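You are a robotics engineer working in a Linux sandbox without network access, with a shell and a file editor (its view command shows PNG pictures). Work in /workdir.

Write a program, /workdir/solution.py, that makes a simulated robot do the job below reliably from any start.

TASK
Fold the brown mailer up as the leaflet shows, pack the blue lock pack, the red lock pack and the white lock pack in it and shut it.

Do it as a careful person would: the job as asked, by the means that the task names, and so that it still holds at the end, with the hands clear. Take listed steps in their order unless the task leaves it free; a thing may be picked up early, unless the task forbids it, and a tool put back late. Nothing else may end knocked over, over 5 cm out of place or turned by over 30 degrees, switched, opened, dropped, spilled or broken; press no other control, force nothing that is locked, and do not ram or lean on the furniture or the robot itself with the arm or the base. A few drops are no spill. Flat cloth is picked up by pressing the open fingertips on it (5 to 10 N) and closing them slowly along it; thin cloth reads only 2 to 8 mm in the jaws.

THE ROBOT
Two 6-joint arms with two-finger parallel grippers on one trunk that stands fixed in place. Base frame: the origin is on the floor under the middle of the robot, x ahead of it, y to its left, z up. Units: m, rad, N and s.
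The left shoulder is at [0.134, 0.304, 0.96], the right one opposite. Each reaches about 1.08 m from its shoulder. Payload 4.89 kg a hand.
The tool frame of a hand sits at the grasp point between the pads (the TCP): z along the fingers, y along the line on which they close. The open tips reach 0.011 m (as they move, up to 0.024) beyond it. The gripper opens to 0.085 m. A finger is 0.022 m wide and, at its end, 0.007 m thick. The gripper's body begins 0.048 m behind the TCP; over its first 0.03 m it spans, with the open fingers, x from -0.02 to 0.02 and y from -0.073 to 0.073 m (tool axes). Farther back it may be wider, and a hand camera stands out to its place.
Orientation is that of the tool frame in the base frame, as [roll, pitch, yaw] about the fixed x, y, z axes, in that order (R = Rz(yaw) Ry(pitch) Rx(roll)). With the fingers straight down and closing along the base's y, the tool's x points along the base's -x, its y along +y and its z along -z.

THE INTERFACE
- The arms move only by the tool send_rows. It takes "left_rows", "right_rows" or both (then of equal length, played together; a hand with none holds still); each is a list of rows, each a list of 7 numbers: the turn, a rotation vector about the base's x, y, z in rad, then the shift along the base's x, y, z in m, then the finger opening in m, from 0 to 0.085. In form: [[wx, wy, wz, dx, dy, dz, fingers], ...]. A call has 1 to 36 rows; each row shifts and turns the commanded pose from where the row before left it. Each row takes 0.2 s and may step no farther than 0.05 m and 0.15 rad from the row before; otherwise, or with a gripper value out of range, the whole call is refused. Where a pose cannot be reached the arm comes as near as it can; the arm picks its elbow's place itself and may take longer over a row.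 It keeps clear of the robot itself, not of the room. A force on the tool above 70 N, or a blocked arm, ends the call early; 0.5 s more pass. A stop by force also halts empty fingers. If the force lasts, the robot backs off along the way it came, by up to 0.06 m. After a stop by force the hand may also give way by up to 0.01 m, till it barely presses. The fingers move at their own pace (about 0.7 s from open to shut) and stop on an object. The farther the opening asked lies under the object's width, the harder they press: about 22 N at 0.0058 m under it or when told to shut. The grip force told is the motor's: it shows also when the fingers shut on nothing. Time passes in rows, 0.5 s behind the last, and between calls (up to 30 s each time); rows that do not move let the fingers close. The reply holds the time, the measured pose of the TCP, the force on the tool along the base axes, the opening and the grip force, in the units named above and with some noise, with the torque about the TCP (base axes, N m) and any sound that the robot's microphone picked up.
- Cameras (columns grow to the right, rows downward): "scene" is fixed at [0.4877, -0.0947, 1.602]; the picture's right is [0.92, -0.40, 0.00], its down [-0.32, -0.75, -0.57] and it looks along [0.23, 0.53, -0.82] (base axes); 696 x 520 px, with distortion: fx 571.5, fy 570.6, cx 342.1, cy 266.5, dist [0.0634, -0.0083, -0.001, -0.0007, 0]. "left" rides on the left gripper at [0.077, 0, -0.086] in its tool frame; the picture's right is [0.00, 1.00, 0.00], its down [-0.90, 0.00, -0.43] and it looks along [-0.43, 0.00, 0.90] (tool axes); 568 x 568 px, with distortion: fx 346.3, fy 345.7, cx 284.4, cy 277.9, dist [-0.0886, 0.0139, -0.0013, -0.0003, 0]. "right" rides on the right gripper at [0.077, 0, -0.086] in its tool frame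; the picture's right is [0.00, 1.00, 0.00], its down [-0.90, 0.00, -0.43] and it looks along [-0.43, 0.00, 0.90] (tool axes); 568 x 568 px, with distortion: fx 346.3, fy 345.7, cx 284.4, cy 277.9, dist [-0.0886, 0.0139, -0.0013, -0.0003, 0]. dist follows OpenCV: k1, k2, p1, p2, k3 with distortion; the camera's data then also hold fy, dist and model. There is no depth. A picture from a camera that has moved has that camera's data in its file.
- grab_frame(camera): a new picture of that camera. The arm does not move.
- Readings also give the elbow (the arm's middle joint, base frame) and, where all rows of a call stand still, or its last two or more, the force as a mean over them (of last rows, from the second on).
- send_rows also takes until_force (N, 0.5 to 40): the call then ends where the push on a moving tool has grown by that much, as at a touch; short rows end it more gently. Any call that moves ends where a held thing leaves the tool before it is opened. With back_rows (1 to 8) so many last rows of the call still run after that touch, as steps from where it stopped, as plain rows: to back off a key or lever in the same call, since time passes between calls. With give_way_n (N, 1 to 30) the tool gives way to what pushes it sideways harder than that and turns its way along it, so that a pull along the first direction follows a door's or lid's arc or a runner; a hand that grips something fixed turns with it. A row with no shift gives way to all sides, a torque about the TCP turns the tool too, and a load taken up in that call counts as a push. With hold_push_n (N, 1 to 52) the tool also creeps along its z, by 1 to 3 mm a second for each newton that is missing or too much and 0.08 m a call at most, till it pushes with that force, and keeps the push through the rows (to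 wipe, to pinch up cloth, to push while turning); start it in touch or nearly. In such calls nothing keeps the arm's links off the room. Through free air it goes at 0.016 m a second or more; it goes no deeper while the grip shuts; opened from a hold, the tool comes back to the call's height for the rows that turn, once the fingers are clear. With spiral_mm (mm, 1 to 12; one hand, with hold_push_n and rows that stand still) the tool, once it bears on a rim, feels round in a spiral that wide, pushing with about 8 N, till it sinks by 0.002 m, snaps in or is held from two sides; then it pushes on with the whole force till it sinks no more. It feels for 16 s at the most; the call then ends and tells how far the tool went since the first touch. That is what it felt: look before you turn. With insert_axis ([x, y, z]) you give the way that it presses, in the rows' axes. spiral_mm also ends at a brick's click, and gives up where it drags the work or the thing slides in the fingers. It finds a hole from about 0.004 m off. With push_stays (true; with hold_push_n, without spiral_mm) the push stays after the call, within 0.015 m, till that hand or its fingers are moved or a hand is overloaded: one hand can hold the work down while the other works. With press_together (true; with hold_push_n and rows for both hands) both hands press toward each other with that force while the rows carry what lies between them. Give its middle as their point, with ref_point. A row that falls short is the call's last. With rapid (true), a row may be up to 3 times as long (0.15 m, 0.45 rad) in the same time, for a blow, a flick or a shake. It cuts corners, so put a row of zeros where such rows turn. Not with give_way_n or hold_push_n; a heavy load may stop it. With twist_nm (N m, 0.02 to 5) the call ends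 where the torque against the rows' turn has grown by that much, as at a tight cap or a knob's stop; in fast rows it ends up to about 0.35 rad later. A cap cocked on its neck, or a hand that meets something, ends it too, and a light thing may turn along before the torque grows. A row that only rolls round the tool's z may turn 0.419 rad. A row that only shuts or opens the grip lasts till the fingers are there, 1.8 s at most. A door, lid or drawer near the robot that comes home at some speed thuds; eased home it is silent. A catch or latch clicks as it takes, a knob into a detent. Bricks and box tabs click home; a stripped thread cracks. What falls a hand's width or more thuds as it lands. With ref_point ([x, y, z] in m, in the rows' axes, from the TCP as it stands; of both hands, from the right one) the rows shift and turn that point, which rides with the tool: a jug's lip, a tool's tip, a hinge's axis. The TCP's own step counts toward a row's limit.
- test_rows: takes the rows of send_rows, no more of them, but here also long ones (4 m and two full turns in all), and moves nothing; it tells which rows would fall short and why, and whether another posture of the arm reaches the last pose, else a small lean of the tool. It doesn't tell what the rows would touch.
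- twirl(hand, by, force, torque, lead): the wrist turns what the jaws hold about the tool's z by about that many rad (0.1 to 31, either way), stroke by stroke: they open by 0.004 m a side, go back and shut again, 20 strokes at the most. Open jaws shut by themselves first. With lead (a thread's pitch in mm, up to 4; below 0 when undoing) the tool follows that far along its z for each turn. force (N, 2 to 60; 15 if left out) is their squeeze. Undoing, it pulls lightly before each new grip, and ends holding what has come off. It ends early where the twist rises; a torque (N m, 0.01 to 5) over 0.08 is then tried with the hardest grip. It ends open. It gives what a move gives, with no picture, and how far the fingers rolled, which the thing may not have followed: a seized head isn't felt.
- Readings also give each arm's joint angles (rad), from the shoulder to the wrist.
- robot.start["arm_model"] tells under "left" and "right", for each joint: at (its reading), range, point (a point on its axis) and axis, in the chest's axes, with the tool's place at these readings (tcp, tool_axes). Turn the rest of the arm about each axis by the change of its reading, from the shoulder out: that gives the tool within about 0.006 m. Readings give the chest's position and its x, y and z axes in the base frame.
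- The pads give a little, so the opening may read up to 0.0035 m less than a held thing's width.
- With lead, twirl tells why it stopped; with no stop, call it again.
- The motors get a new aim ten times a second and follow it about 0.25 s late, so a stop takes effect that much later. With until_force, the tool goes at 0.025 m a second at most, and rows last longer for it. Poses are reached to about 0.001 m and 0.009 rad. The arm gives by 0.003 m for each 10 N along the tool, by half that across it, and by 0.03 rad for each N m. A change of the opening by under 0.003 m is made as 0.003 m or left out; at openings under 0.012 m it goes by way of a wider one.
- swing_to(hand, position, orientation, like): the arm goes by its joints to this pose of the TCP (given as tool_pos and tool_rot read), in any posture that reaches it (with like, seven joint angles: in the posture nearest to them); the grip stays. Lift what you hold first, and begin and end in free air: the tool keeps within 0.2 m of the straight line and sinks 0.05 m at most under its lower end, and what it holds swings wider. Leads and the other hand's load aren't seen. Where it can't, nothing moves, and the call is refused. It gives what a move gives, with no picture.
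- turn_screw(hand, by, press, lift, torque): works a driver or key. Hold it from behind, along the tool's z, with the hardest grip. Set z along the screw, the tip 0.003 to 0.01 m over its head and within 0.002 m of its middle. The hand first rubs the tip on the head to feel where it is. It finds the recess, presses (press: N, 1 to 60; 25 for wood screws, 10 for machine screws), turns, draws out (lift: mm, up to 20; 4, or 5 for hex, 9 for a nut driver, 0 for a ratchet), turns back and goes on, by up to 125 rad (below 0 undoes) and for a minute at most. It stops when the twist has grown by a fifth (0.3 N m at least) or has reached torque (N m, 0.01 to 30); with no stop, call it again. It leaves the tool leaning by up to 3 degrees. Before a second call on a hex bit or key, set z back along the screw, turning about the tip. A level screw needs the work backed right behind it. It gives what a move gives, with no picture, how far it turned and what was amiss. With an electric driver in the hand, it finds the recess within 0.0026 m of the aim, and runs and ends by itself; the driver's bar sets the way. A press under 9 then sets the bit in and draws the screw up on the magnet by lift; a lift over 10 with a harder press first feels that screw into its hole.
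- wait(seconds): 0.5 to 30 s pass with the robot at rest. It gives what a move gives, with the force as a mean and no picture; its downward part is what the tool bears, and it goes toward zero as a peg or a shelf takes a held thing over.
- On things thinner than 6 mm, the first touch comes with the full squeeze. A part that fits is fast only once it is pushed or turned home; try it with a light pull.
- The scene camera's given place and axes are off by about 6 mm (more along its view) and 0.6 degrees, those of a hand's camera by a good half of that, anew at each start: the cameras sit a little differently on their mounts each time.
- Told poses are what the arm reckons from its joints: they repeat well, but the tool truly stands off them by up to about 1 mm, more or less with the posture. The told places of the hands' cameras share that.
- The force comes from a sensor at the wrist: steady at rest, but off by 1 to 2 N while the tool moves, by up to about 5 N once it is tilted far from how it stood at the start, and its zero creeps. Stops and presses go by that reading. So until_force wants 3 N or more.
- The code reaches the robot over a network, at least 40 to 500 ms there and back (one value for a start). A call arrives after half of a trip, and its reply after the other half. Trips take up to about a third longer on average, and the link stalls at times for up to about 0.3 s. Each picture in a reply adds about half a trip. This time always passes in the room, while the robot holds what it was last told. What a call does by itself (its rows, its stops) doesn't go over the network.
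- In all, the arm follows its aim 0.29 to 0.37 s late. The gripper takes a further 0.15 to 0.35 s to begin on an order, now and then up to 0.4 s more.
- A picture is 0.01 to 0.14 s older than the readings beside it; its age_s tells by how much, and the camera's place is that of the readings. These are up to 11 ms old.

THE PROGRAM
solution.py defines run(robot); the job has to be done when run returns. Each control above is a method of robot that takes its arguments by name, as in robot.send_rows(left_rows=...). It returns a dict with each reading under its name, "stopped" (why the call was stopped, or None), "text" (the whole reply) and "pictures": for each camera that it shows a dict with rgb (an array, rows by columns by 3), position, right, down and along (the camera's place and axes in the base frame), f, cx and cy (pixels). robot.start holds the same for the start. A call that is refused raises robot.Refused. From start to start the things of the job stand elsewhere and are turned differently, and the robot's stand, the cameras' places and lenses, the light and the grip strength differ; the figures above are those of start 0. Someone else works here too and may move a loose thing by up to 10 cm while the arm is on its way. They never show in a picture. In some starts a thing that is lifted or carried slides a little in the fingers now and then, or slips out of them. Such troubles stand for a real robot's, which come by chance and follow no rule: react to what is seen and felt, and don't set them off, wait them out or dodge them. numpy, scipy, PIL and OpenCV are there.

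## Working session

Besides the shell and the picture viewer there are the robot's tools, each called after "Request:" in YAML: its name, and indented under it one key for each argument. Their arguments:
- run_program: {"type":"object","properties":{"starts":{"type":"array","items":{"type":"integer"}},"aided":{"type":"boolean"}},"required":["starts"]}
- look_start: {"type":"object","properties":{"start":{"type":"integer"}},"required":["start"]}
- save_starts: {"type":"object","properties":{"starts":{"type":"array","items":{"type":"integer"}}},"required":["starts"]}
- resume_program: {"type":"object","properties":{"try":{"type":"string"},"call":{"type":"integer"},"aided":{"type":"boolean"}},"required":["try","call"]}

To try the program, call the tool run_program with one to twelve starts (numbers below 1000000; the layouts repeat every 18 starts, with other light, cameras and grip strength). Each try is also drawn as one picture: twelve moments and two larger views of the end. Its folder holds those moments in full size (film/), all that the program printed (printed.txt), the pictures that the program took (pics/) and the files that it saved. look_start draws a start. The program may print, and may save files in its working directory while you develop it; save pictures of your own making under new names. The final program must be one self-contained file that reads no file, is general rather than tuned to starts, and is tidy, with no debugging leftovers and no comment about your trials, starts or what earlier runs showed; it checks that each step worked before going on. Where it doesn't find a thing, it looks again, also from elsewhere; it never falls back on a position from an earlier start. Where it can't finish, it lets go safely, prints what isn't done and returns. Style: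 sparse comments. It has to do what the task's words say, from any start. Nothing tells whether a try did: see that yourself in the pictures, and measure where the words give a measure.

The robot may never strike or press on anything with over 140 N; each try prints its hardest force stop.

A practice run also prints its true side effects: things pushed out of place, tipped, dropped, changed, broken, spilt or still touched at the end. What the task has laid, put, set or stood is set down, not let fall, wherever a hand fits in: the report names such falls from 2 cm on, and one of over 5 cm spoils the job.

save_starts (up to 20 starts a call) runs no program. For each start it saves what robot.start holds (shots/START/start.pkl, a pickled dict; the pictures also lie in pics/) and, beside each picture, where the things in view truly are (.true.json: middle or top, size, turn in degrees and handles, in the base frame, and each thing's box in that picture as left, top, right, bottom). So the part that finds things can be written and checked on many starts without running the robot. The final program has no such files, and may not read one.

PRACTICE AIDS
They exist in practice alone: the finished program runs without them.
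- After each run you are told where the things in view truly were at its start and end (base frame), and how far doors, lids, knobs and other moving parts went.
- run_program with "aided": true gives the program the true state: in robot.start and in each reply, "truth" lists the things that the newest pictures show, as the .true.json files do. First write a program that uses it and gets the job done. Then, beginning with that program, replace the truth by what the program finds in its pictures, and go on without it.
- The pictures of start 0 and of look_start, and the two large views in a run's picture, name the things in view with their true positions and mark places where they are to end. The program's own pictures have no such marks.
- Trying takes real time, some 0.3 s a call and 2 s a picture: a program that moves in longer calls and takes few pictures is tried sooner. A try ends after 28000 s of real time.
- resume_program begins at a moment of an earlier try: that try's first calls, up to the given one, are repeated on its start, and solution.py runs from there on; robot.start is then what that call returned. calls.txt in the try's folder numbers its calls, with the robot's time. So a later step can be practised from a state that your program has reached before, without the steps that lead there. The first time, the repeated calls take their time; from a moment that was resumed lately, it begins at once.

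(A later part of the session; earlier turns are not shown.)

```bash
cd /workdir/dev; cat core.py model.py
```

```text
import itertools
import math
import re

import cv2
import numpy as np
from scipy.spatial.distance import cdist
from scipy.spatial.transform import Rotation

# Lengths are in mm and angles in degrees, except where the robot is spoken to.
HANDS = ('left', 'right')
HAND = {-1: 'left', 1: 'right'}
SIDE = {'left': -1, 'right': 1}
OTHER = {'left': 'right', 'right': 'left'}
ALONG_X, UP = np.array([1.0, 0.0, 0.0]), np.array([0.0, 0.0, 1.0])
OPEN = 85.0


class Trouble(Exception):
    pass


def vec(*a):
    return np.array(a, float)


def norm(v):
    return float(np.linalg.norm(v))


def sin(a):
    return math.sin(math.radians(a))


def cos(a):
    return math.cos(math.radians(a))


def heading(a):
    return vec(cos(a), sin(a), 0)


def bearing(v):
    return math.degrees(math.atan2(v[1], v[0]))


def wrap(a):
    return (a + 180) % 360 - 180


def arc(a, b, step=8):
    return np.linspace(a, b, max(1, math.ceil(abs(b - a) / step)) + 1)[1:]


def turn(axis, a):
    """The rotation about a unit axis."""
    x, y, z = axis
    K = np.array([[0, -z, y], [z, 0, -x], [-y, x, 0]], float)
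    return np.eye(3) + sin(a) * K + (1 - cos(a)) * K @ K


def tool(camera, lean_to=0.0, lean=0.0):
    """Fingers down with the camera towards one bearing, then leant so that the wrist goes towards another."""
    return turn(heading(lean_to + 90), lean) @ np.column_stack([heading(camera), heading(camera - 90), -UP])


def tool_angles(R):
    lean, lean_to = math.degrees(math.acos(np.clip(-R[2, 2], -1, 1))), bearing(-R[:, 2])
    return bearing(turn(heading(lean_to + 90), -lean) @ R[:, 0]), lean_to, lean


def tip_length(gap):
    return float(np.interp(gap, [0, 20, 40, 60, 75, 85], [24, 24.3, 22.6, 19, 14.8, 11]))


class Pose:
    """A hand's pose, given by the point midway between its fingertips."""

    def __init__(self, tip, R, gap):
        self.tip, self.R, self.gap = np.asarray(tip, float), R, float(gap)

    @property
    def tcp(self):
        return self.tip - self.R[:, 2] * tip_length(self.gap)

    def moved(self, d):
        return Pose(self.tip + d, self.R, self.gap)

    def back(self, d):
        return self.moved(-d * self.R[:, 2])

    def opened(self, gap):
        return Pose(self.tip, self.R, gap)

    def spheres(self):
        """Centres and radii of balls that stand for the hand; the last is its camera."""
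        g = self.gap / 2
        finger = ((g + 4, -9, 12), (g + 5, -28, 13), (g + 16, -50, 19), (50, -80, 22))
        s = np.array([(0, k * y, z, r) for k in (-1, 1) for y, z, r in finger]
                     + [(0, 0, -90, 28), (0, 0, -145, 42), (0, 0, -195, 42), (0, 0, -255, 55), (-44, 0, -122, 25), (82, 0, -120, 27)])
        return self.tip + s[:, :3] @ self.R.T, s[:, 3]


class Frame:
    """A frame that lies on the bench top."""

    def __init__(self, origin, yaw):
        self.o, self.yaw, self.R = np.asarray(origin, float), wrap(yaw), turn(UP, yaw)

    def at(self, *p):
        return self.o + np.asarray(p[0] if len(p) == 1 else (p + (0,))[:3], float) @ self.R.T

    def local(self, p):
        return (np.asarray(p, float) - self.o) @ self.R

    def pose(self, tip, R, gap):
        return Pose(self.at(tip), self.R @ R, gap)

    def sub(self, x, y, yaw=0.0):
        return Frame(self.at(x, y), self.yaw + yaw)

    def towards(self, goal, step=12.0, pivot=0.0):
        """Frames from this one to the goal, with the point at y = pivot going straight."""
        a, b, change = self.at(0, pivot), goal.at(0, pivot), wrap(goal.yaw - self.yaw)
        n = max(2, math.ceil(abs(change) / 4), math.ceil(norm(b - a) / step))
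        return [Frame(a + (b - a) * t, self.yaw + change * t).sub(0, -pivot) for t in np.linspace(0, 1, n + 1)]


class Rig:
    """The two arms."""

    def __init__(self, robot):
        self.robot, self.last = robot, robot.start
        chest, axes = np.array(self.last['chest position']), np.array(self.last['chest axes'])
        self.base = {h: 1000 * (chest + np.array(self.last['arm_model'][h]['point'][0]) @ axes) for h in HANDS}
        self.aim = {h: self.measured(h) for h in HANDS}
        self.bench, self.keep_off, self.carrying, self.clicks = 0.0, np.zeros((0, 3)), None, 0

    def gap(self, h):
        return 1000 * self.last[h + '_finger_gap']

    def force(self, h):
        return np.array(self.last.get(h + '_mean force', self.last[h + '_ft_force']))

    def measured(self, h, gap=None):
        R = Rotation.from_euler('xyz', self.last[h + '_tool_rot']).as_matrix()
        gap = min(OPEN, max(0.0, self.gap(h))) if gap is None else gap
        return Pose(1000 * np.array(self.last[h + '_tool_pos']) + R[:, 2] * tip_length(gap), R, gap)

    def home(self, h, point):
        return bearing(self.base[h] - point)

    def note(self, reply):
        self.last = reply
        self.clicks += len(re.findall(r'heard:[^\n]*click', reply['text']))

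    def wait(self, seconds):
        self.note(self.robot.wait(seconds=seconds))

    def joints(self, h, pose):
        """Joint angles (rad) with the elbow up and the arm's corner points, or None out of reach."""
        s, z = SIDE[h], pose.R[:, 2]
        wrist = pose.tcp - 242 * z - self.base[h]
        far = math.hypot(wrist[0], wrist[1])
        if far < 170:
            return None
        swing = math.atan2(wrist[1], wrist[0]) - s * math.asin(134 / far)
        out, across = vec(math.cos(swing), math.sin(swing), 0), s * vec(-math.sin(swing), math.cos(swing), 0)
        pitch = math.atan2(z @ out, -z[2])
        link = out * math.cos(pitch) + UP * math.sin(pitch)
        knee = wrist - 100 * link
        c = ((knee @ out) ** 2 + knee[2] ** 2 - 425 ** 2 - 392 ** 2) / (2 * 425 * 392)
        if abs(c) > 0.995:
            return None
        q3 = math.acos(c)
        q2 = math.atan2(knee @ out, knee[2]) - math.atan2(392 * math.sin(q3), 425 + 392 * c)
        q6 = s * math.atan2(link @ pose.R[:, 1], -link @ pose.R[:, 0])
        q = vec(s * swing, q2, q3, q2 + q3 + pitch, math.acos(np.clip(z @ across, -1, 1)), q6)
        elbow = 425 * (out * math.sin(q2) + UP * math.cos(q2))
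        return q, self.base[h] + np.array([elbow, knee - 134 * across, knee, wrist])

    def ease(self, h, *poses):
        """How far (rad) the joints keep from their limits and from a stretched arm or wrist; negative out of reach."""
        worst, before = 1.0, None
        for pose in poses:
            found = self.joints(h, pose)
            if found is None:
                return -1.0
            q = found[0]
            jump = before is not None and abs(q[5] - before) > math.pi
            worst, before = min(worst, q[2] - 0.2, 2.8 - q[2], q[3] + 1.05, 4.65 - q[3], q[4] - 0.1, 2.9 - q[4], 2.98 - abs(q[5]), 1 - 2 * jump), q[5]
        return worst

    def move(self, h, *poses, step=45.0, swing=8.0, rest=0, **options):
        """Goes through the poses in straight lines and tells why it was stopped, if it was."""
        rows, reached, a = [], [], self.aim[h]
        for b in poses:
            w = Rotation.from_matrix(b.R @ a.R.T).as_rotvec()
            n = max(1, math.ceil(max(norm(b.tip - a.tip), norm(b.tcp - a.tcp)) / step - 1e-6), math.ceil(math.degrees(norm(w)) / swing - 1e-6))
            before = a
            for i in range(1, n + 1):
                now = Pose(a.tip + (b.tip - a.tip) * i / n, Rotation.from_rotvec(w * i / n).as_matrix() @ a.R, b.gap)
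                shift = (b.tcp - a.tcp) / n if a.gap != b.gap else now.tcp - before.tcp
                rows.append([float(x) for x in (*(w / n), *(shift / 1000), b.gap / 1000)])
                reached.append(now)
                before = now
            a = b
        moving = len(rows)
        rows += [[0.0] * 6 + [a.gap / 1000]] * rest
        reached += [a] * rest
        for i in range(0, len(rows), 36):
            self.note(self.robot.send_rows(**{h + '_rows': rows[i:i + 36]}, **options))
            aim = self.aim[h] = reached[min(i + 36, len(rows)) - 1]
            stopped = self.last['stopped']
            if stopped:
                other = self.aim[OTHER[h]]
                self.aim = {k: self.measured(k, self.aim[k].gap) for k in HANDS}
                if 'left the tool' not in stopped or self.carrying:
                    return stopped
                # Fingers that only press on the card are sometimes taken for a grip.
                if norm(other.tip - self.aim[OTHER[h]].tip) > 2:
                    self.move(OTHER[h], other, step=5)
                row = re.search(r'row (\d+)', stopped)
                todo = reached[min(i + (int(row[1]) if row else 1), moving - 1):moving]
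                return self.move(h, *todo, step=step, swing=swing, rest=rest, **options)
            there = self.measured(h, aim.gap)
            if norm(there.tcp - aim.tcp) > 5 + norm(self.force(h)):
                self.aim[h] = there
                return 'out of reach'
        return None

    def go(self, h, *poses, **options):
        stopped = self.move(h, *poses, **options)
        if stopped:
            raise Trouble(f'the {h} hand was stopped: {stopped}')

    def route(self, h, a, b):
        """Poses from a to b that turn the camera the way round that the wrist allows."""
        ends = []
        for p in (a, b):
            camera, lean_to, lean = tool_angles(p.R)
            found, home = self.joints(h, p), self.home(h, p.tcp - 242 * p.R[:, 2])
            ends.append((camera, -SIDE[h] * math.degrees(found[0][5]) if found else wrap(camera - home), heading(lean_to) * lean, home))
        (c0, n0, l0, h0), (c1, n1, l1, h1) = ends
        change = n1 - n0 + wrap(h1 - h0)
        change += wrap(c1 - c0 - change)
        n = max(1, math.ceil((abs(change) + norm(l1 - l0)) / 10), math.ceil(max(abs(change), norm(l1 - l0)) / 8), math.ceil(norm(b.tip - a.tip) / 40))
        way = []
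        for t in np.arange(1, n + 1) / n:
            lean = l0 + (l1 - l0) * t
            way.append(Pose(a.tip + (b.tip - a.tip) * t, tool(c0 + change * t, bearing(lean), norm(lean)), b.gap))
        return way

    def body(self, h, pose):
        """Balls for the hand, its wrist and its forearm."""
        centres, radii = pose.spheres()
        found = self.joints(h, pose)
        if found is None:
            return centres, radii
        elbow, bend, knee, _ = found[1]
        arm = np.vstack([knee, np.linspace(bend, elbow, 6)])
        return np.vstack([centres, arm]), np.concatenate([radii, [58] * len(arm)])

    def clearance(self, h, pose):
        centres, radii = self.body(h, pose)
        if self.carrying == h:
            centres, radii = np.vstack([centres, pose.tip + np.outer([-22, 22], pose.R[:, 0])]), np.append(radii, [18, 18])
        others, sizes = self.body(OTHER[h], self.aim[OTHER[h]])
        points, sizes = np.vstack([others, self.keep_off]), np.concatenate([sizes, np.zeros(len(self.keep_off))])
        return (cdist(centres, points) - radii[:, None] - sizes).min()

    def room(self, pose, above):
        """How far the hand keeps from the parts of the work that stand more than this high."""
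        centres, radii = pose.spheres()
        return (cdist(centres, self.keep_off[self.keep_off[:, 2] > self.bench + above]) - radii[:, None]).min(initial=100)

    def travel(self, h, goal):
        """Goes through free air: straight if that is clear of the work and the other hand, else over or round."""
        a = self.aim[h]
        if norm(goal.tip - a.tip) < 3 and np.allclose(goal.R, a.R, atol=0.02) and goal.gap == a.gap:
            return
        need = min(18, self.clearance(h, a) - 2, self.clearance(h, goal) - 2)
        ways = []
        for height, back in ((0, 0), (120, 0), (170, 0), (0, 120), (225, 0), (170, 120), (225, 120), (280, 60), (225, 220)):
            via = [p.moved(UP * max(0, self.bench + height - p.tip[2]) + heading(self.home(h, goal.tip)) * back) for p in (a, goal)]
            stops = [a] + (via if height or back else []) + [goal]
            way = [p for u, v in zip(stops, stops[1:]) for p in self.route(h, u, v)]
            room = min(self.clearance(h, p) for p in way) - need
            ways.append((min(0, room) + 300 * min(0, self.ease(h, *way) - min(0, self.ease(h, a), self.ease(h, goal))), way))
            if ways[-1][0] == 0:
                break
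        stopped = self.move(h, *max(ways, key=lambda w: w[0])[1], swing=8.5, rest=2)
        if stopped and (stopped != 'out of reach' or norm(self.aim[h].tip - goal.tip) > 30):
            raise Trouble(f'the {h} hand was stopped on its way: {stopped}')
        self.aim[h] = self.measured(h, goal.gap)


BOARD = 3.0
WALL_Y, SIDE_X, EAR_X, WING_X, LID_Y, TUCK_Y = 46.4, 88.3, 85.0, 77.0, 93.4, 182.9


def blank_panels():
    """The flat blank: for each panel its parent, a point of its crease, the way it leaves the crease, its outline."""
    def both_halves(half):
        return half + [(-x, y) for x, y in half[::-1]]

    corner = [(52.5 + 20 * cos(a), 203 + 20 * sin(a)) for a in (0, 30, 60, 90)]
    panels = {
        'base': (None, (0, 0), (0, 0), both_halves([(SIDE_X, -WALL_Y), (SIDE_X, WALL_Y)])),
        'front': ('base', (0, -WALL_Y), (0, -1), both_halves([(EAR_X, -WALL_Y), (EAR_X, -92.5), (10, -92.5), (7, -85.4), (1, -82.5)])),
        'back': ('base', (0, WALL_Y), (0, 1), both_halves([(EAR_X, WALL_Y), (EAR_X, LID_Y)])),
        'lid': ('back', (0, LID_Y), (0, 1), both_halves([(WING_X, LID_Y), (WING_X, TUCK_Y)])),
        'tuck': ('lid', (0, TUCK_Y), (0, 1), both_halves([(72.5, TUCK_Y)] + corner)),
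    }
    ear = [(EAR_X, 48.5), (123.5, 48.5), (126.5, 51.5), (126.5, 76), (103, 91), (EAR_X, 91)]
    for s in (-1, 1):
        for name, parent, x, outline in (
                ('front ear', 'front', EAR_X, [(a, -b) for a, b in ear]),
                ('back ear', 'back', EAR_X, ear),
                ('wing', 'lid', WING_X, [(WING_X, 96), (94, 110), (109, 123), (114.5, 135), (114.5, 163), (WING_X, 176)]),
                ('outer', 'base', SIDE_X, [(SIDE_X, -48), (135.4, -48), (135.4, 48), (SIDE_X, 48)]),
                ('top', ('outer', s), 135.4, [(135.4, -44), (142, -44), (142, 44), (135.4, 44)]),
                ('inner', ('top', s), 142, [(142, -44), (186, -41), (186, 41), (142, 44)])):
            panels[name, s] = (parent, (s * x, 0), (s, 0), [(s * a, b) for a, b in outline])
    return panels


PANELS = blank_panels()


def folded(angles):
    """For each panel the turn and shift that take it from the flat blank to where these crease angles put it."""
    placed = {}
    for name, (parent, crease, out, _) in PANELS.items():
        if parent is None:
            placed[name] = np.eye(3), np.zeros(3)
            continue
        R, t = placed[parent]
        S, c = turn((out[1], -out[0], 0), angles.get(name, 0.0)), vec(*crease, BOARD / 2)
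        placed[name] = R @ S, t + R @ (c - S @ c)
    return placed


def panel_points(outline, spacing=12):
    poly = np.array(outline, np.float32)
    xs, ys = (np.linspace(a, b, 2 + int((b - a) / spacing)) for a, b in zip(poly.min(0), poly.max(0)))
    inside = [(x, y) for x in xs for y in ys if cv2.pointPolygonTest(poly, (float(x), float(y)), True) > -0.5]
    return np.array([(x, y, BOARD / 2) for x, y in inside + outline])


SURFACE = {name: panel_points(panel[3]) for name, panel in PANELS.items()}


def surface(M, angles):
    return M.at(np.vstack([SURFACE[name] @ R.T + t for name, (R, t) in folded(angles).items()]))


PACK_LENGTH, PACK_WIDTH, PACK_HEIGHT = 66.0, 34.0, 22.0


class Pack(Frame):
    """A pack that lies along y, flat or on its side."""

    def __init__(self, origin, yaw, width=PACK_WIDTH):
        super().__init__(origin, yaw)
        self.width, self.height = width, PACK_WIDTH + PACK_HEIGHT - width
```

```bash
cd /workdir/dev; cat job.py
```

```text
class Job:
    """M is the mailer's frame: x along the creases of its front and back walls, y towards its lid. B lies on the bench's edge."""

    def __init__(self, robot):
        self.rig, self.robot = Rig(robot), robot
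        self.rig.bench = BENCH_GUESS
        self.mounts = {c: np.zeros(6) for c in HANDS + ('scene',)}
        self.M, self.B, self.angles, self.packs, self.packed, self.locked = None, None, {}, {}, [], []

    # Looking

    def snap(self, camera):
        balls = [self.rig.body(h, self.rig.measured(h)) for h in HANDS]
        screens = np.vstack([b[0] for b in balls]), np.concatenate([b[1] for b in balls])
        return View(self.robot.grab_frame(camera=camera)['pictures'][camera], camera, self.mounts[camera], screens)

    def gaze(self, h, target, distance, azimuth, tilt, roll=0):
        """A pose from which the hand's camera sees the target; it gives way towards the arm till it is in reach."""
        home = self.rig.home(h, target)
        for t in np.linspace(0, 1, 9):
            a = azimuth + wrap(home - azimuth) * t
            for lean in np.arange(tilt, max(tilt, 25 + 45 * t) + 1, 6):
                ray = -heading(a) * sin(lean) - UP * cos(lean)
                R = turn(ray, roll) @ tool(a, a, lean - 11)
                pose = Pose(target - distance * ray - R @ vec(77, 0, -97), R, OPEN)
                if self.rig.ease(h, pose) > 0.15:
                    return pose
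        raise Trouble(f'the {h} hand cannot look there')

    def view_from(self, h, *where):
        self.rig.travel(h, self.gaze(h, *where))
        return self.snap(h)

    def park(self, h):
        self.rig.travel(h, Pose(self.rig.base[h] + vec(330, -240 * SIDE[h], 130), tool(180 - 35 * SIDE[h]), OPEN))

    def look(self):
        """Finds the mailer and the angles of its creases anew, with both hands."""
        target, distance = self.M.at(0, 45, 25), 390 if self.angles.get('front', 0) < 45 else 330
        order = sorted(HANDS, key=lambda h: norm(self.rig.aim[h].tip - target))
        for h in order:
            self.rig.travel(h, self.gaze(h, target, distance, self.B.yaw - 90 + 52 * SIDE[h], 40))
        self.follow([self.snap(h) for h in HANDS])

    def expect(self, angles, M=None):
        self.angles.update(angles)
        self.M = M or self.M
        packs = [P.at(0, y, P.height) for P in self.packs.values() for y in (-20, 0, 20)]
        self.rig.keep_off = np.vstack([surface(self.M, self.angles)] + packs)

    def survey(self):
        """Finds the blank, the bench's edge and the packs, and learns how the hand cameras sit."""
        rig, views = self.rig, []
        for h in HANDS:
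            self.park(h)
        self.M = self.first_sight()
        for h in HANDS:
            target = self.M.at(0, 50)
            for distance, side, tilt, roll in ((400, -55, 28, -25), (340, 0, 38, 80), (400, 55, 28, 25), (430, 0, 8, 0)):
                views.append(self.view_from(h, target, distance, rig.home(h, target) + side, tilt, roll))
            self.park(h)
        self.calibrate(views)
        edge = bench_edge(views, self.M.o, vec(0, 0, rig.bench))
        if edge is None:
            raise Trouble("the bench's edge was not found")
        for h in HANDS:
            target = edge.at(SIDE[h] * 270, 170)
            views.append(self.view_from(h, target, 430, rig.home(h, target), 8))
            self.park(h)
        self.B = bench_edge([v for v in views if edge.local(v.eye)[1] > -10] or views, self.M.o, vec(0, 0, rig.bench)) or edge
        self.find_packs(views)
        chart = Chart(views, self.B, 560, 4.0)
        room = cv2.distanceTransform(chart.bare().astype(np.uint8), cv2.DIST_L2, 5) * chart.cell
        self.spots = chart.points[::3, ::3][room[::3, ::3] > 48]
        self.choose_places(chart)
        self.expect({})

    def reach(self, stage, frame, s):
        return min(self.rig.ease(HAND[side], *poses) for side, poses in stage(frame, s))

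    def choose_places(self, chart):
        """Picks by the arms' reach where the mailer lies for its walls (S), its sides (F) and its lid (G)."""
        B, shifts, flat = self.B, range(-120, 121, 10), surface(Frame(vec(0, 0, 0), 0), {})[::4]
        clutter = chart.points[cv2.morphologyEx((chart.seen() & ~chart.bare()).astype(np.uint8), cv2.MORPH_OPEN, np.ones((4, 4))) > 0][::3]
        loose = np.vstack([surface(self.M, {})] + [P.at(0, y) for P in self.packs.values() for y in (-25, 0, 25)])
        clutter = np.vstack([clutter[(B.local(clutter)[:, 1] > 20) & (cdist(clutter, loose).min(1) > 45)], B.at(0, 1000)])

        def pick(options, stage, outline):
            def score(option):
                frame, s, cost = option
                cramped = max(0, 45 - cdist(frame.at(outline), clutter).min())
                return min(self.reach(stage, frame, s), 0.3) - cost - abs(B.local(frame.o)[0]) / 2000 - cramped / 100
            return max(options, key=score)[:2]

        self.S, self.lid_side = pick([(B.sub(x, 35, -90 * s), s, 0) for x in shifts for s in (-1, 1)], wall_reach, flat)
        F = pick([(B.sub(x, 11), 0, 0) for x in shifts], side_reach, flat)[0]
        self.F = {s: pick([(F, s, -0.12)] + [(B.sub(x, 11), s, 0) for x in shifts], side_reach, flat)[0] for s in (-1, 1)}
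        self.G, self.near = pick([(B.sub(x, max(62, 4 + 90 * sin(abs(a)) + 48 * cos(a)), a), s, abs(a) / 500)
                                  for x in shifts[::2] for a in range(-20, 21, 5) for s in (-1, 1)], lid_reach, flat[np.abs(flat[:, 0]) < 130])

    # Touching

    def press(self, h, pose, force):
        """Comes straight down on the card at pose and pushes with about that force."""
        rig = self.rig
        pose = pose.moved(11 * abs(pose.R[2, 0]) * UP)
        rig.travel(h, pose.moved((75 if pose.tip[2] < rig.bench + 25 else 40) * UP))
        rig.go(h, pose.moved(6 * UP), step=10, until_force=6)
        rig.move(h, rest=4)
        zero, depth = rig.force(h)[2], force / 2.8
        for _ in range(4):
            rig.go(h, pose.moved(-depth * UP), step=5, rest=3)
            felt = rig.force(h)[2] - zero
            if abs(felt - force) < 0.15 * force:
                break
            depth += np.clip((force - felt) / max(1.5, felt / depth), -5, 6)
        if felt < 0.5 * force:
            raise Trouble(f'the {h} hand found nothing to press on')
        self.confirm()

    def lift(self, h, height=90):
        self.rig.move(h, self.rig.aim[h].moved(20 * UP), step=10)
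        self.rig.move(h, self.rig.aim[h].moved((height - 20) * UP))

    def approach(self, h, pose, distance=70, hold=None):
        """Comes in along the fingers, and no farther if they meet something. Before that the other hand takes its hold."""
        self.rig.travel(h, pose.back(distance))
        if hold:
            self.press(OTHER[h], *hold)
        self.rig.go(h, pose, step=10, until_force=8)

    def withdraw(self):
        """Takes both hands out of the work, setting down first what they carry."""
        rig = self.rig
        for h in sorted(HANDS, key=lambda h: rig.aim[h].R[2, 2], reverse=True):
            aim = rig.aim[h]
            if rig.carrying == h and rig.gap(h) > aim.gap + 2:
                rig.move(h, aim.moved((rig.bench + 6 - aim.tip[2]) * UP), step=8, until_force=4)
            if rig.last[h + '_grasp_force'] > 5 and rig.gap(h) > 1.5:
                rig.move(h, rig.aim[h].opened(min(OPEN, rig.gap(h) + 14)), rest=4)
            if aim.tip[2] < rig.bench + 170:
                away = UP if aim.R[2, 2] < -0.8 else -aim.R[:, 2]
                rig.move(h, rig.aim[h].moved(25 * away), step=10)
                rig.move(h, rig.aim[h].moved(85 * away), step=20)
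        rig.carrying = None

    def edge_at(self, point, way):
        """How far the bench's edge lies from a point of the mailer, going one way in the mailer's frame."""
        return -self.B.local(self.M.at(point))[1] / (self.M.R @ way @ self.B.R[:, 1])

    # Moving the mailer

    def bring(self, goal, there):
        for _ in range(8):
            if there():
                return
            (self.carry if self.angles.get('front', 0) > 60 else self.drag)(goal)
            self.look()
        raise Trouble('the mailer could not be brought into place')

    def near_to(self, goal, distance, angle):
        return norm(self.M.o - goal.o) < distance and abs(wrap(self.M.yaw - goal.yaw)) < angle

    def bring_to_edge(self, s, x):
        """Moves the tray till its front overhangs the bench as far as a finger needs, out to x on side s."""
        self.bring(self.F[s], lambda: self.near_to(self.F[s], 24, 5) and all(3 < self.edge_at(vec(a, 0, 0), vec(0, -1, 0)) < 18 for a in (0, s * x)))

    def bring_onto_bench(self, stage):
        def there():
            corners = self.B.local(self.M.at([(x, -WALL_Y, 0) for x in (-SIDE_X, SIDE_X)]))
            return corners[:, 1].min() > -8 and self.reach(stage, self.M, self.near) > min(0.05, self.reach(stage, self.G, self.near) - 0.1) \
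                and abs(wrap(self.M.yaw - self.G.yaw)) < 25
        self.bring(self.G, there)

    def drag(self, goal):
        """Slides the flat blank with the open fingertips on one of its side walls; it lags behind their turn."""
        rig, lag = self.rig, np.clip(0.2 * wrap(goal.yaw - self.M.yaw), -12, 12)
        frames, plans = self.M.towards(goal.sub(0, 0, lag), pivot=40), []
        y, gap = (0, 72) if self.angles.get('back', 0) < 30 else (-16, 46)
        for h, s, camera in itertools.product(HANDS, (-1, 1), (0, 180)):
            way = []
            for F in frames:
                pose = F.pose(vec(s * 112, y, BOARD), tool(camera), gap)
                if self.B.local(pose.tip)[1] < 58 or abs(wrap(F.yaw - self.M.yaw)) > 80 or rig.ease(h, *way[-1:], pose, pose.moved(75 * UP)) < 0.1:
                    break
                way.append(pose)
            plans.append((len(way), rig.ease(h, *way), h, way))
        n, _, h, way = max(plans, key=lambda p: p[:2])
        if n < 3:
            raise Trouble('the blank cannot be reached')
        self.park(OTHER[h])
        self.press(h, way[0], 12)
        depth = rig.aim[h].tip - way[0].tip
        rig.go(h, *[p.moved(depth) for p in way[1:]], step=12.1, rest=3)
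        self.expect({}, frames[n - 1].sub(0, 0, -lag * n / len(frames)))
        self.lift(h)

    def carry(self, goal):
        """Carries the tray by its front wall; with packs in it, it slides."""
        rig, wall, frames = self.rig, self.angles['front'], self.M.towards(goal)
        x, up, lift = (22, 27, 1) if self.packed else (0, 17, 7)
        tip = vec(x, -WALL_Y - up * cos(wall), 1.5 + up * sin(wall))
        plans = [(h, [F.pose(tip, tool(camera, -90, 90 - wall), 0) for F in frames]) for h in HANDS for camera in (0, 180)]
        h, way = max(plans, key=lambda p: rig.ease(p[0], p[1][0].back(60), *p[1], p[1][-1].back(90)))
        self.park(OTHER[h])
        self.approach(h, way[0].opened(30), 60)
        rig.go(h, way[0], rest=4)
        if 1 < rig.gap(h) < 7:
            rig.carrying = h
            stopped = rig.move(h, *[p.moved(lift * UP) for p in way], way[-1], step=15, rest=2)
            rig.carrying = None
            at = min(range(len(way)), key=lambda i: norm(way[i].tip - rig.aim[h].tip))
            self.expect({}, frames[at] if stopped else goal)
        rig.move(h, rig.aim[h].opened(30), rest=4)
        rig.go(h, rig.aim[h].back(90))

    # Folding. A crease springs back to about three fifths of its widest bend, so each is bent to `top` and held.

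    def fold_wall(self, w, top):
        rig, s = self.rig, self.lid_side
        h, name, end = HAND[s * w], *(('back', 223) if w > 0 else ('front', -92.5))

        def inset(y):
            return self.edge_at(vec(0, y, 0), s * ALONG_X)

        self.bring(self.S, lambda: self.near_to(self.S, 25, 6) and all(27 < inset(y) < 45 - 3 * w for y in (0, end)))
        M, start = self.M, self.angles.get(name, 0)
        x = min(69 - 3 * w, inset(end) + 26)
        if w > 0:
            keys = np.array([(0, 160, x), (30, 152, x), (70, 148, 50), (98, 135, 10), (101, 35, -10), (top, 35, -10)])
        else:
            keys = np.array([(5, 35, x), (55, 35, x), (105, 35, 59), (top, 35, 59)])
        keys = [a + (b - a) * t for a, b in zip(keys, keys[1:]) for t in np.arange(7) / 6]
        flap = start + min(0, self.angles.get('lid', 0)) * (w > 0)
        keys = [key for key in keys if key[0] >= min(flap - 12, 70)]
        under = Pose(M.at(s * x, end - 3 * w, -34 - w), wall_pose(M, s, w, 0, 0, 0).R, 0)
        self.park(OTHER[h])
        self.approach(h, under if flap < 15 else wall_pose(M, s, w, keys[0][0] - 8, *keys[0][1:]), 80, (wall_hold(M, s, w), 32 - 4 * w))
        way = [wall_pose(M, s, w, *key) for key in keys]
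        rig.go(h, *way, step=15, rest=3)
        for _ in range(4):
            short = way[-1].tip - rig.measured(h, 0).tip
            if norm(short) < 1 or norm(rig.aim[h].tip - way[-1].tip) > 15:
                break
            rig.go(h, rig.aim[h].moved(short * min(1.2, 6 / norm(short))), step=3, rest=3)
        rig.wait(7)
        rig.go(h, *[wall_pose(M, s, w, a, np.interp(a, [80, top], [28, 35]), keys[-1][2]) for a in arc(top, 75, 15)], step=10)
        ear = -33 if w > 0 else -15
        self.expect({name: 88, (name + ' ear', -1): ear, (name + ' ear', 1): ear, **({'lid': -22} if w > 0 else {})})
        rig.go(h, rig.aim[h].moved(M.R @ vec(s * 40, 120, 0)) if w > 0 else rig.aim[h].back(70))
        self.lift(OTHER[h])

    def fold_ears(self, s, top):
        rig, h = self.rig, HAND[s]
        self.bring_to_edge(s, 110)
        self.park(h)
        self.press(OTHER[h], base_hold(self.M, -s, 12), 26)
        for w, name in ((1, 'back'), (-1, 'front')):
            ear, wall = (name + ' ear', s), self.angles[name]
            if self.angles[ear] > EAR_IN:
                continue
            start = max(0, self.angles[ear] - 10)
            self.approach(h, ear_pose(self.M, s, w, wall, start, 8 + 42 * sin(max(0, -self.angles[ear])), 27), 60)
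            rig.go(h, *[ear_pose(self.M, s, w, wall, a) for a in arc(start - 1, top, 12)], step=10, rest=3)
            rig.wait(4)
            rig.go(h, *[ear_pose(self.M, s, w, wall, a) for a in arc(top, 85, 20)], ear_pose(self.M, s, w, wall, 80, 6), step=12)
            self.expect({ear: 93, name: min(wall, 83)})
            rig.go(h, rig.aim[h].back(70))
        self.lift(OTHER[h])

    def roll_side(self, s):
        """Raises a side, curls it over the ears and squeezes its inner wall home."""
        rig, h = self.rig, HAND[s]
        self.bring_to_edge(s, 180)
        M, start = self.M, self.angles.get(('outer', s), 0)
        curled = self.angles.get(('top', s), 0) + self.angles.get(('inner', s), 0) > 45
        y = max(-42, -self.edge_at(vec(s * 190, 0, 0), vec(0, -1, 0)) - 25)
        if curled:
            ready = side_fork(M, s, 45, 40, 100 + 47 * cos(start), min(44, 47 * sin(start) + 4))
        else:
            ready = M.pose(vec(s * 183, y, -33), tool(-90, outward(s), 45), 0) if start < 20 else side_pose(M, s, start - 12, y)
        self.park(OTHER[h])
        self.approach(h, ready, 80, (base_hold(M, -s, 12), 26))
        if not curled:
            rig.go(h, *[side_pose(M, s, a, y) for a in arc(start - 5, 88)], step=12, rest=2)
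            rig.go(h, side_fork(M, s, 45, 40, 126, 44), step=7, rest=3)
        rig.go(h, side_fork(M, s, 45, 40, 105, 42), side_fork(M, s, 45, 40, 91, 33), step=6, rest=2)
        self.expect({('outer', s): 90, ('top', s): 50, ('inner', s): 10})
        self.lift(OTHER[h])
        self.park(OTHER[h])
        rig.go(h, *[side_fork(M, s, a, 40, 90.5, 33) for a in arc(45, 0, 5)], rest=2)
        rig.go(h, side_fork(M, s, 0, 34, 90.5, 14), step=5, rest=3)
        for gap, x in ((24, 90), (14, 90), (7, 88.5)):
            rig.go(h, side_fork(M, s, 0, gap, x, 14), step=2, rest=4)
        self.expect({('top', s): 76, ('inner', s): 103, ('front ear', s): 89, ('back ear', s): 89})
        rig.go(h, side_fork(M, s, 0, 36, 103, 14), rest=4)
        rig.go(h, rig.aim[h].back(70))

    def lock_side(self, s, force):
        """Presses a rolled side down till its tab clicks into the base."""
        h, before = HAND[s], self.rig.clicks
        self.park(OTHER[h])
        self.press(h, wall_top(self.M, s), force)
        self.lift(h, 50)
        if self.rig.clicks > before:
            self.locked.append(s)
            self.expect({('top', s): 92, ('inner', s): 87, 'front': 87, 'back': 87})

    def fold_wing(self, s, top):
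        """Starts the fold with the wing between the fingers, since a plain push would swing the lid instead."""
        rig, h = self.rig, HAND[s]
        self.bring_onto_bench(lid_reach)
        start = self.angles.get(('wing', s), 0)
        yaw = np.clip(start, 32, 62) if start < 70 else 32

        def fork(angle, *rest):
            return wing_fork(self.M, s, self.angles['back'], self.angles['lid'] + 8 * min(0, cos(angle)), angle, *rest)

        ready = fork(yaw, yaw, 52, 14, 31 if start < 20 else 24) if start < 70 else fork(start, yaw, 30, 27, 10)
        self.approach(h, ready, 70, (base_hold(self.M, -s, 27), 24))
        if start < 70:
            rig.go(h, *[fork(yaw, yaw, gap, 14, clear) for gap, clear in ((36, 20), (20, 9), (7, 2))], step=4, rest=2)
            rig.go(h, *[fork(a, a, 7, 14, 2) for a in arc(yaw, 62, 6)], fork(62, 62, 7, 25), step=5)
            rig.go(h, *[fork(62, 62, gap, 25) for gap in (15, 23, 30)], step=2, rest=2)
            start = yaw = 62
        rig.go(h, *[fork(a, np.interp(a, [62, 100], [yaw, 32]), 30) for a in arc(start, top, 7)], step=10, rest=3)
        rig.wait(5)
        rig.go(h, *[fork(a, 32, 30) for a in arc(top, 85, 20)], fork(80, 32, 30, 29, 6), step=12)
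        self.expect({('wing', s): 95})
        rig.go(h, rig.aim[h].back(70))
        self.lift(OTHER[h])

    def fold_tuck(self, top):
        """Bends the tuck flap, and with it leans the lid back out of the way of the packs."""
        rig, s = self.rig, self.near
        self.bring_onto_bench(lid_reach)
        h, start = HAND[s], self.angles.get('tuck', 0)

        def grip(angle, gap=7):
            return tuck_grip(self.M, s, self.angles['back'], np.interp(angle, [max(start, 55), top], [self.angles['lid'], -50]), angle, gap)

        self.approach(h, grip(start, 40), 60, (base_hold(self.M, -s, 27), 24))
        rig.go(h, grip(start), rest=4)
        rig.go(h, *[grip(a) for a in arc(start, top)], rest=2)
        rig.wait(5)
        rig.go(h, *[grip(a) for a in arc(top, 62)])
        rig.go(h, rig.aim[h].opened(25), rest=3)
        self.expect({'tuck': 58, 'lid': -28})
        rig.go(h, rig.aim[h].back(60))
        self.lift(OTHER[h])

    def shut(self):
        """Swings the lid over with the tuck flap pinched inwards, so that the flap goes in behind the front wall."""
        rig, s = self.rig, self.near
        self.bring_onto_bench(shut_reach)
        M, h, start = self.M, HAND[s], self.angles['back'] + self.angles['lid'] - 100
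        self.park(h)
        self.press(OTHER[h], rim_hold(M, -s), 24)
        self.approach(h, lid_fork(M, s, start, 0, 72, 62 - start), 55)
        rig.go(h, *[lid_fork(M, s, a, 0, 72, np.interp(a, [start, 45], [62 - start, 26])) for a in arc(start, 45)], rest=2)
        rig.go(h, *[lid_fork(M, s, 45, 0, gap, 26) for gap in arc(72, 46, 4.5)], rest=2)
        rig.go(h, *[lid_fork(M, s, 45, a) for a in np.repeat([58, 75, 88, 98, 110], 2)])
        for pinch in (122, 133):
            rig.go(h, *[lid_fork(M, s, a, pinch) for a in (45, 45, 50, 54)], step=8, rest=3)
            if not rig.move(h, *[lid_fork(M, s, a, pinch) for a in arc(54, 72, 3)], until_force=7):
                break
            rig.go(h, lid_fork(M, s, 45, pinch), step=8)
        else:
            raise Trouble('the tuck flap does not go in')
        gap, slant = rig.aim[h].gap, 90 - 72 + tool_angles(rig.aim[h].R)[2]
        rig.go(h, *[lid_fork(M, s, np.interp(a, [0, slant], [84, 72]), pinch, gap, a) for a in arc(slant, 0, 6)], rest=2)
        rig.go(h, M.pose(vec(s * 10, -20, 55), tool(outward(s)), gap), step=4, rest=3)
        zero = rig.force(h)[2]
        for z in (50, 47, 44, 42):
            rig.go(h, M.pose(vec(s * 10, -20, z), tool(outward(s)), gap), step=3, rest=3)
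            if rig.force(h)[2] - zero > 7:
                break
        rig.wait(4)
        self.expect({'lid': 91, 'tuck': 89, 'back': 91})
        self.lift(h)
        self.park(h)
        self.lift(OTHER[h])

    # Packs

    def grips(self, P, places, in_box=False):
        """Ways to take the pack at P and to set it down at one of the places, the easiest first."""
        rig, found = self.rig, []
        styles = [(False, 12), (False, 22)] if in_box else itertools.product((False, True), (12, 22, 32, 42))
        for (crosswise, lean), h, flip, place in itertools.product(styles, HANDS, (0, 180), places):
            take, put = pack_grip(P.sub(0, 0, flip), lean, 52, crosswise), pack_grip(place, lean, 52, crosswise)
            ease = min(rig.ease(h, take.back(80), take, take.moved(35 * UP)), rig.ease(h, put, put.moved(75 * UP)))
            if ease > 0.03:
                deep = max(0, self.B.local(take.back(80).spheres()[0])[:, 1].max() - 330)
                cramped = max(0, 4 - min(rig.room(take.back(d), 30) for d in (0, 40, 80)))
                found.append((min(ease, 0.4) - lean / 100 - deep / 200 - cramped / 15 - crosswise, h, flip, lean, crosswise, place))
        return sorted(found, key=lambda g: -g[0])

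    def move_aside(self, colour, avoid):
        """Sets a pack on the nearest bare place that is clear of the points to avoid and in easy reach."""
        spots, others = self.spots, [P.o for c, P in self.packs.items() if c != colour]
        spots = spots[(cdist(spots[:, :2], avoid[:, :2]).min(1) > 68) & (cdist(spots, others).min(1) > 95) & (self.B.local(spots)[:, 1] < 310)]
        for spot in spots[np.argsort(np.linalg.norm(spots - self.packs[colour].o, axis=1))][::4]:
            places = [Frame(spot, self.B.yaw + a) for a in (0, 45, -45, 90, -90)]
            places = [p for p in places if self.grips(p, [self.G], True)]
            if self.grips(self.packs[colour], places):
                return self.set_down(*self.take(colour, places, False))
        raise Trouble(f'there is no room for the {colour} pack')

    def take(self, colour, places, in_box):
        """Looks at a pack from close by, grips it and lifts it a little."""
        rig = self.rig
        for _ in range(4):
            P = self.packs[colour]
            found = self.grips(P, places, in_box)
            if not found:
                raise Trouble(f'the {colour} pack is out of reach')
            _, h, flip, lean, crosswise, place = found[0]
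            self.park(OTHER[h])
            rig.travel(h, pack_grip(P.sub(0, 0, flip), lean, OPEN, crosswise).back(80))
            self.check_pack(colour, self.snap(h))
            Q = self.packs[colour]
            if norm(Q.o - P.o) < 15 and abs(sin(Q.yaw - P.yaw)) < 0.25:
                break
        else:
            raise Trouble(f'the {colour} pack does not stay where it is')
        width = PACK_LENGTH if crosswise else Q.width
        take = pack_grip(Q.sub(0, 0, flip + 180 * (cos(Q.yaw - P.yaw) < 0)), lean, min(OPEN, width + 20), crosswise, Q.height - 8)
        rig.go(h, take.back(40))
        rig.go(h, take, step=10, until_force=6)
        rig.go(h, take.opened(width - 6), rest=5)
        if abs(rig.gap(h) - width) > 4:
            raise Trouble(f'the {colour} pack is not in the fingers')
        self.packs[colour] = Pack(place.o, place.yaw, Q.width)
        self.expect({})
        rig.keep_off = rig.keep_off[np.linalg.norm(rig.keep_off - place.at(0, 0, Q.height), axis=1) > 21]
        rig.carrying = h
        rig.go(h, rig.aim[h].moved(30 * UP), step=15)
        return h, pack_grip(place, lean, width - 6, crosswise, Q.height - 8)

    def set_down(self, h, put, slide=None):
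        rig = self.rig
        if slide is None:
            rig.travel(h, put.moved(30 * UP))
        rig.move(h, put.moved(20 * UP), put.moved(-5 * UP), step=8, until_force=4)
        high = rig.measured(h, put.gap).tip[2] - put.tip[2]
        print('put', round(high, 1), round(rig.gap(h), 1))
        if high > 15:
            raise Trouble('the pack does not go down to its place')
        if slide is not None:
            rig.go(h, put.moved(slide + max(1.5, high) * UP), step=3, rest=2)
        rig.carrying = None
        rig.move(h, rig.aim[h].opened(rig.gap(h) + 4.5), rest=4)
        rig.go(h, rig.aim[h].moved(25 * UP), rig.aim[h].moved(45 * UP).back(50), step=15)
        self.expect({})

    def swept(self):
        """Points of the bench that the mailer or a low hand will pass over."""
        stops = self.M, self.S, self.F[-1], self.F[1], self.G
        frames = [F for a, b in zip(stops, stops[1:]) for F in a.towards(b, 25, 40 * (a is self.M))]
        flat = surface(Frame(vec(0, 0, 0), 0), {})[::3]
        hands = [F.at(s * x, y) for s, F in self.F.items() for x in range(0, 226, 25) for y in (20, 65)]
        return np.vstack([F.at(flat) for F in frames] + hands)

    def in_the_way(self, colour):
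        outline = self.packs[colour].at([(x, y, 0) for x in (-17, 17) for y in (-33, 0, 33)])
        return cdist(outline[:, :2], self.swept()[:, :2]).min() < 20

    def pack(self, colour):
        """Lifts a pack in over a side wall. The second one nudges the first outwards, to make room for the third."""
        rig, M = self.rig, self.M
        x, slide = ((-39, 0), (11, -13.5), (43, 0))[len(self.packed)]
        place = Frame(M.at(x, 4, BOARD), M.yaw)
        if not self.grips(self.packs[colour], [place], True):
            self.move_aside(colour, surface(M, self.angles))
        side = np.sign(M.local(self.packs[colour].o)[0])
        h, put = self.take(colour, [place], True)
        gate = put.moved(M.R @ vec(side * 150 - x, -14, 0))
        rig.travel(h, gate.moved(27 * UP))
        put = put.moved(-self.slide_in_fingers(colour, h) * M.R[:, 1])
        rig.go(h, gate.moved(56 * UP), put.moved(56 * UP - 14 * M.R[:, 1]), put.moved(54 * UP), step=25, rest=1)
        self.slide_in_fingers(colour, h)
        self.set_down(h, put, slide * M.R[:, 0])
        self.packed.append(colour)

    # The job

    def step(self, name, done, act, tries=4):
        """Acts till a look shows that it is done."""
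        for attempt in range(tries):
            if done():
                return
            try:
                act(attempt)
            except Trouble as trouble:
                print(f'{name}: {trouble}')
                self.withdraw()
            self.look()
        if not done():
            raise Trouble(f'could not {name}')

    def work(self):
        def past(least, *creases):
            return lambda: all(self.angles.get(crease, 0) > least for crease in creases)

        for colour in COLOURS:
            if self.angles.get('back', 0) < 30:
                self.step(f'move the {colour} pack out of the way', lambda: not self.in_the_way(colour), lambda _: self.move_aside(colour, self.swept()))
        for w, wall in ((1, 'back'), (-1, 'front')):
            self.step(f'raise the {wall} wall', past(79, wall), lambda k: self.fold_wall(w, 158 + 2 * k))
        for s in (-1, 1):
            self.step(f'turn the {HAND[s]} ears in', past(EAR_IN, ('front ear', s), ('back ear', s)), lambda k: self.fold_ears(s, 162 + 3 * k))
        for s in (1, -1):
            self.step(f'roll the {HAND[s]} side over', past(62, ('outer', s), ('top', s), ('inner', s)), lambda _: self.roll_side(s))
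            self.step(f'lock the {HAND[s]} side', lambda: s in self.locked, lambda k: self.lock_side(s, 24 + 8 * k))
        self.step('fold the first wing', past(88, ('wing', -self.near)), lambda k: self.fold_wing(-self.near, 163 + 3 * k))
        self.step('fold the tuck flap', past(45, 'tuck'), lambda k: self.fold_tuck(115 + 4 * k))
        self.step('fold the second wing', past(88, ('wing', self.near)), lambda k: self.fold_wing(self.near, 163 + 3 * k))
        for colour in COLOURS:
            self.step(f'pack the {colour} lock pack', lambda: colour in self.packed, lambda _: self.pack(colour))
        self.step('shut the lid', past(84, 'lid'), lambda _: self.shut())


BENCH_GUESS, EAR_IN, COLOURS = 740.0, 80, ('blue', 'red', 'white')
```

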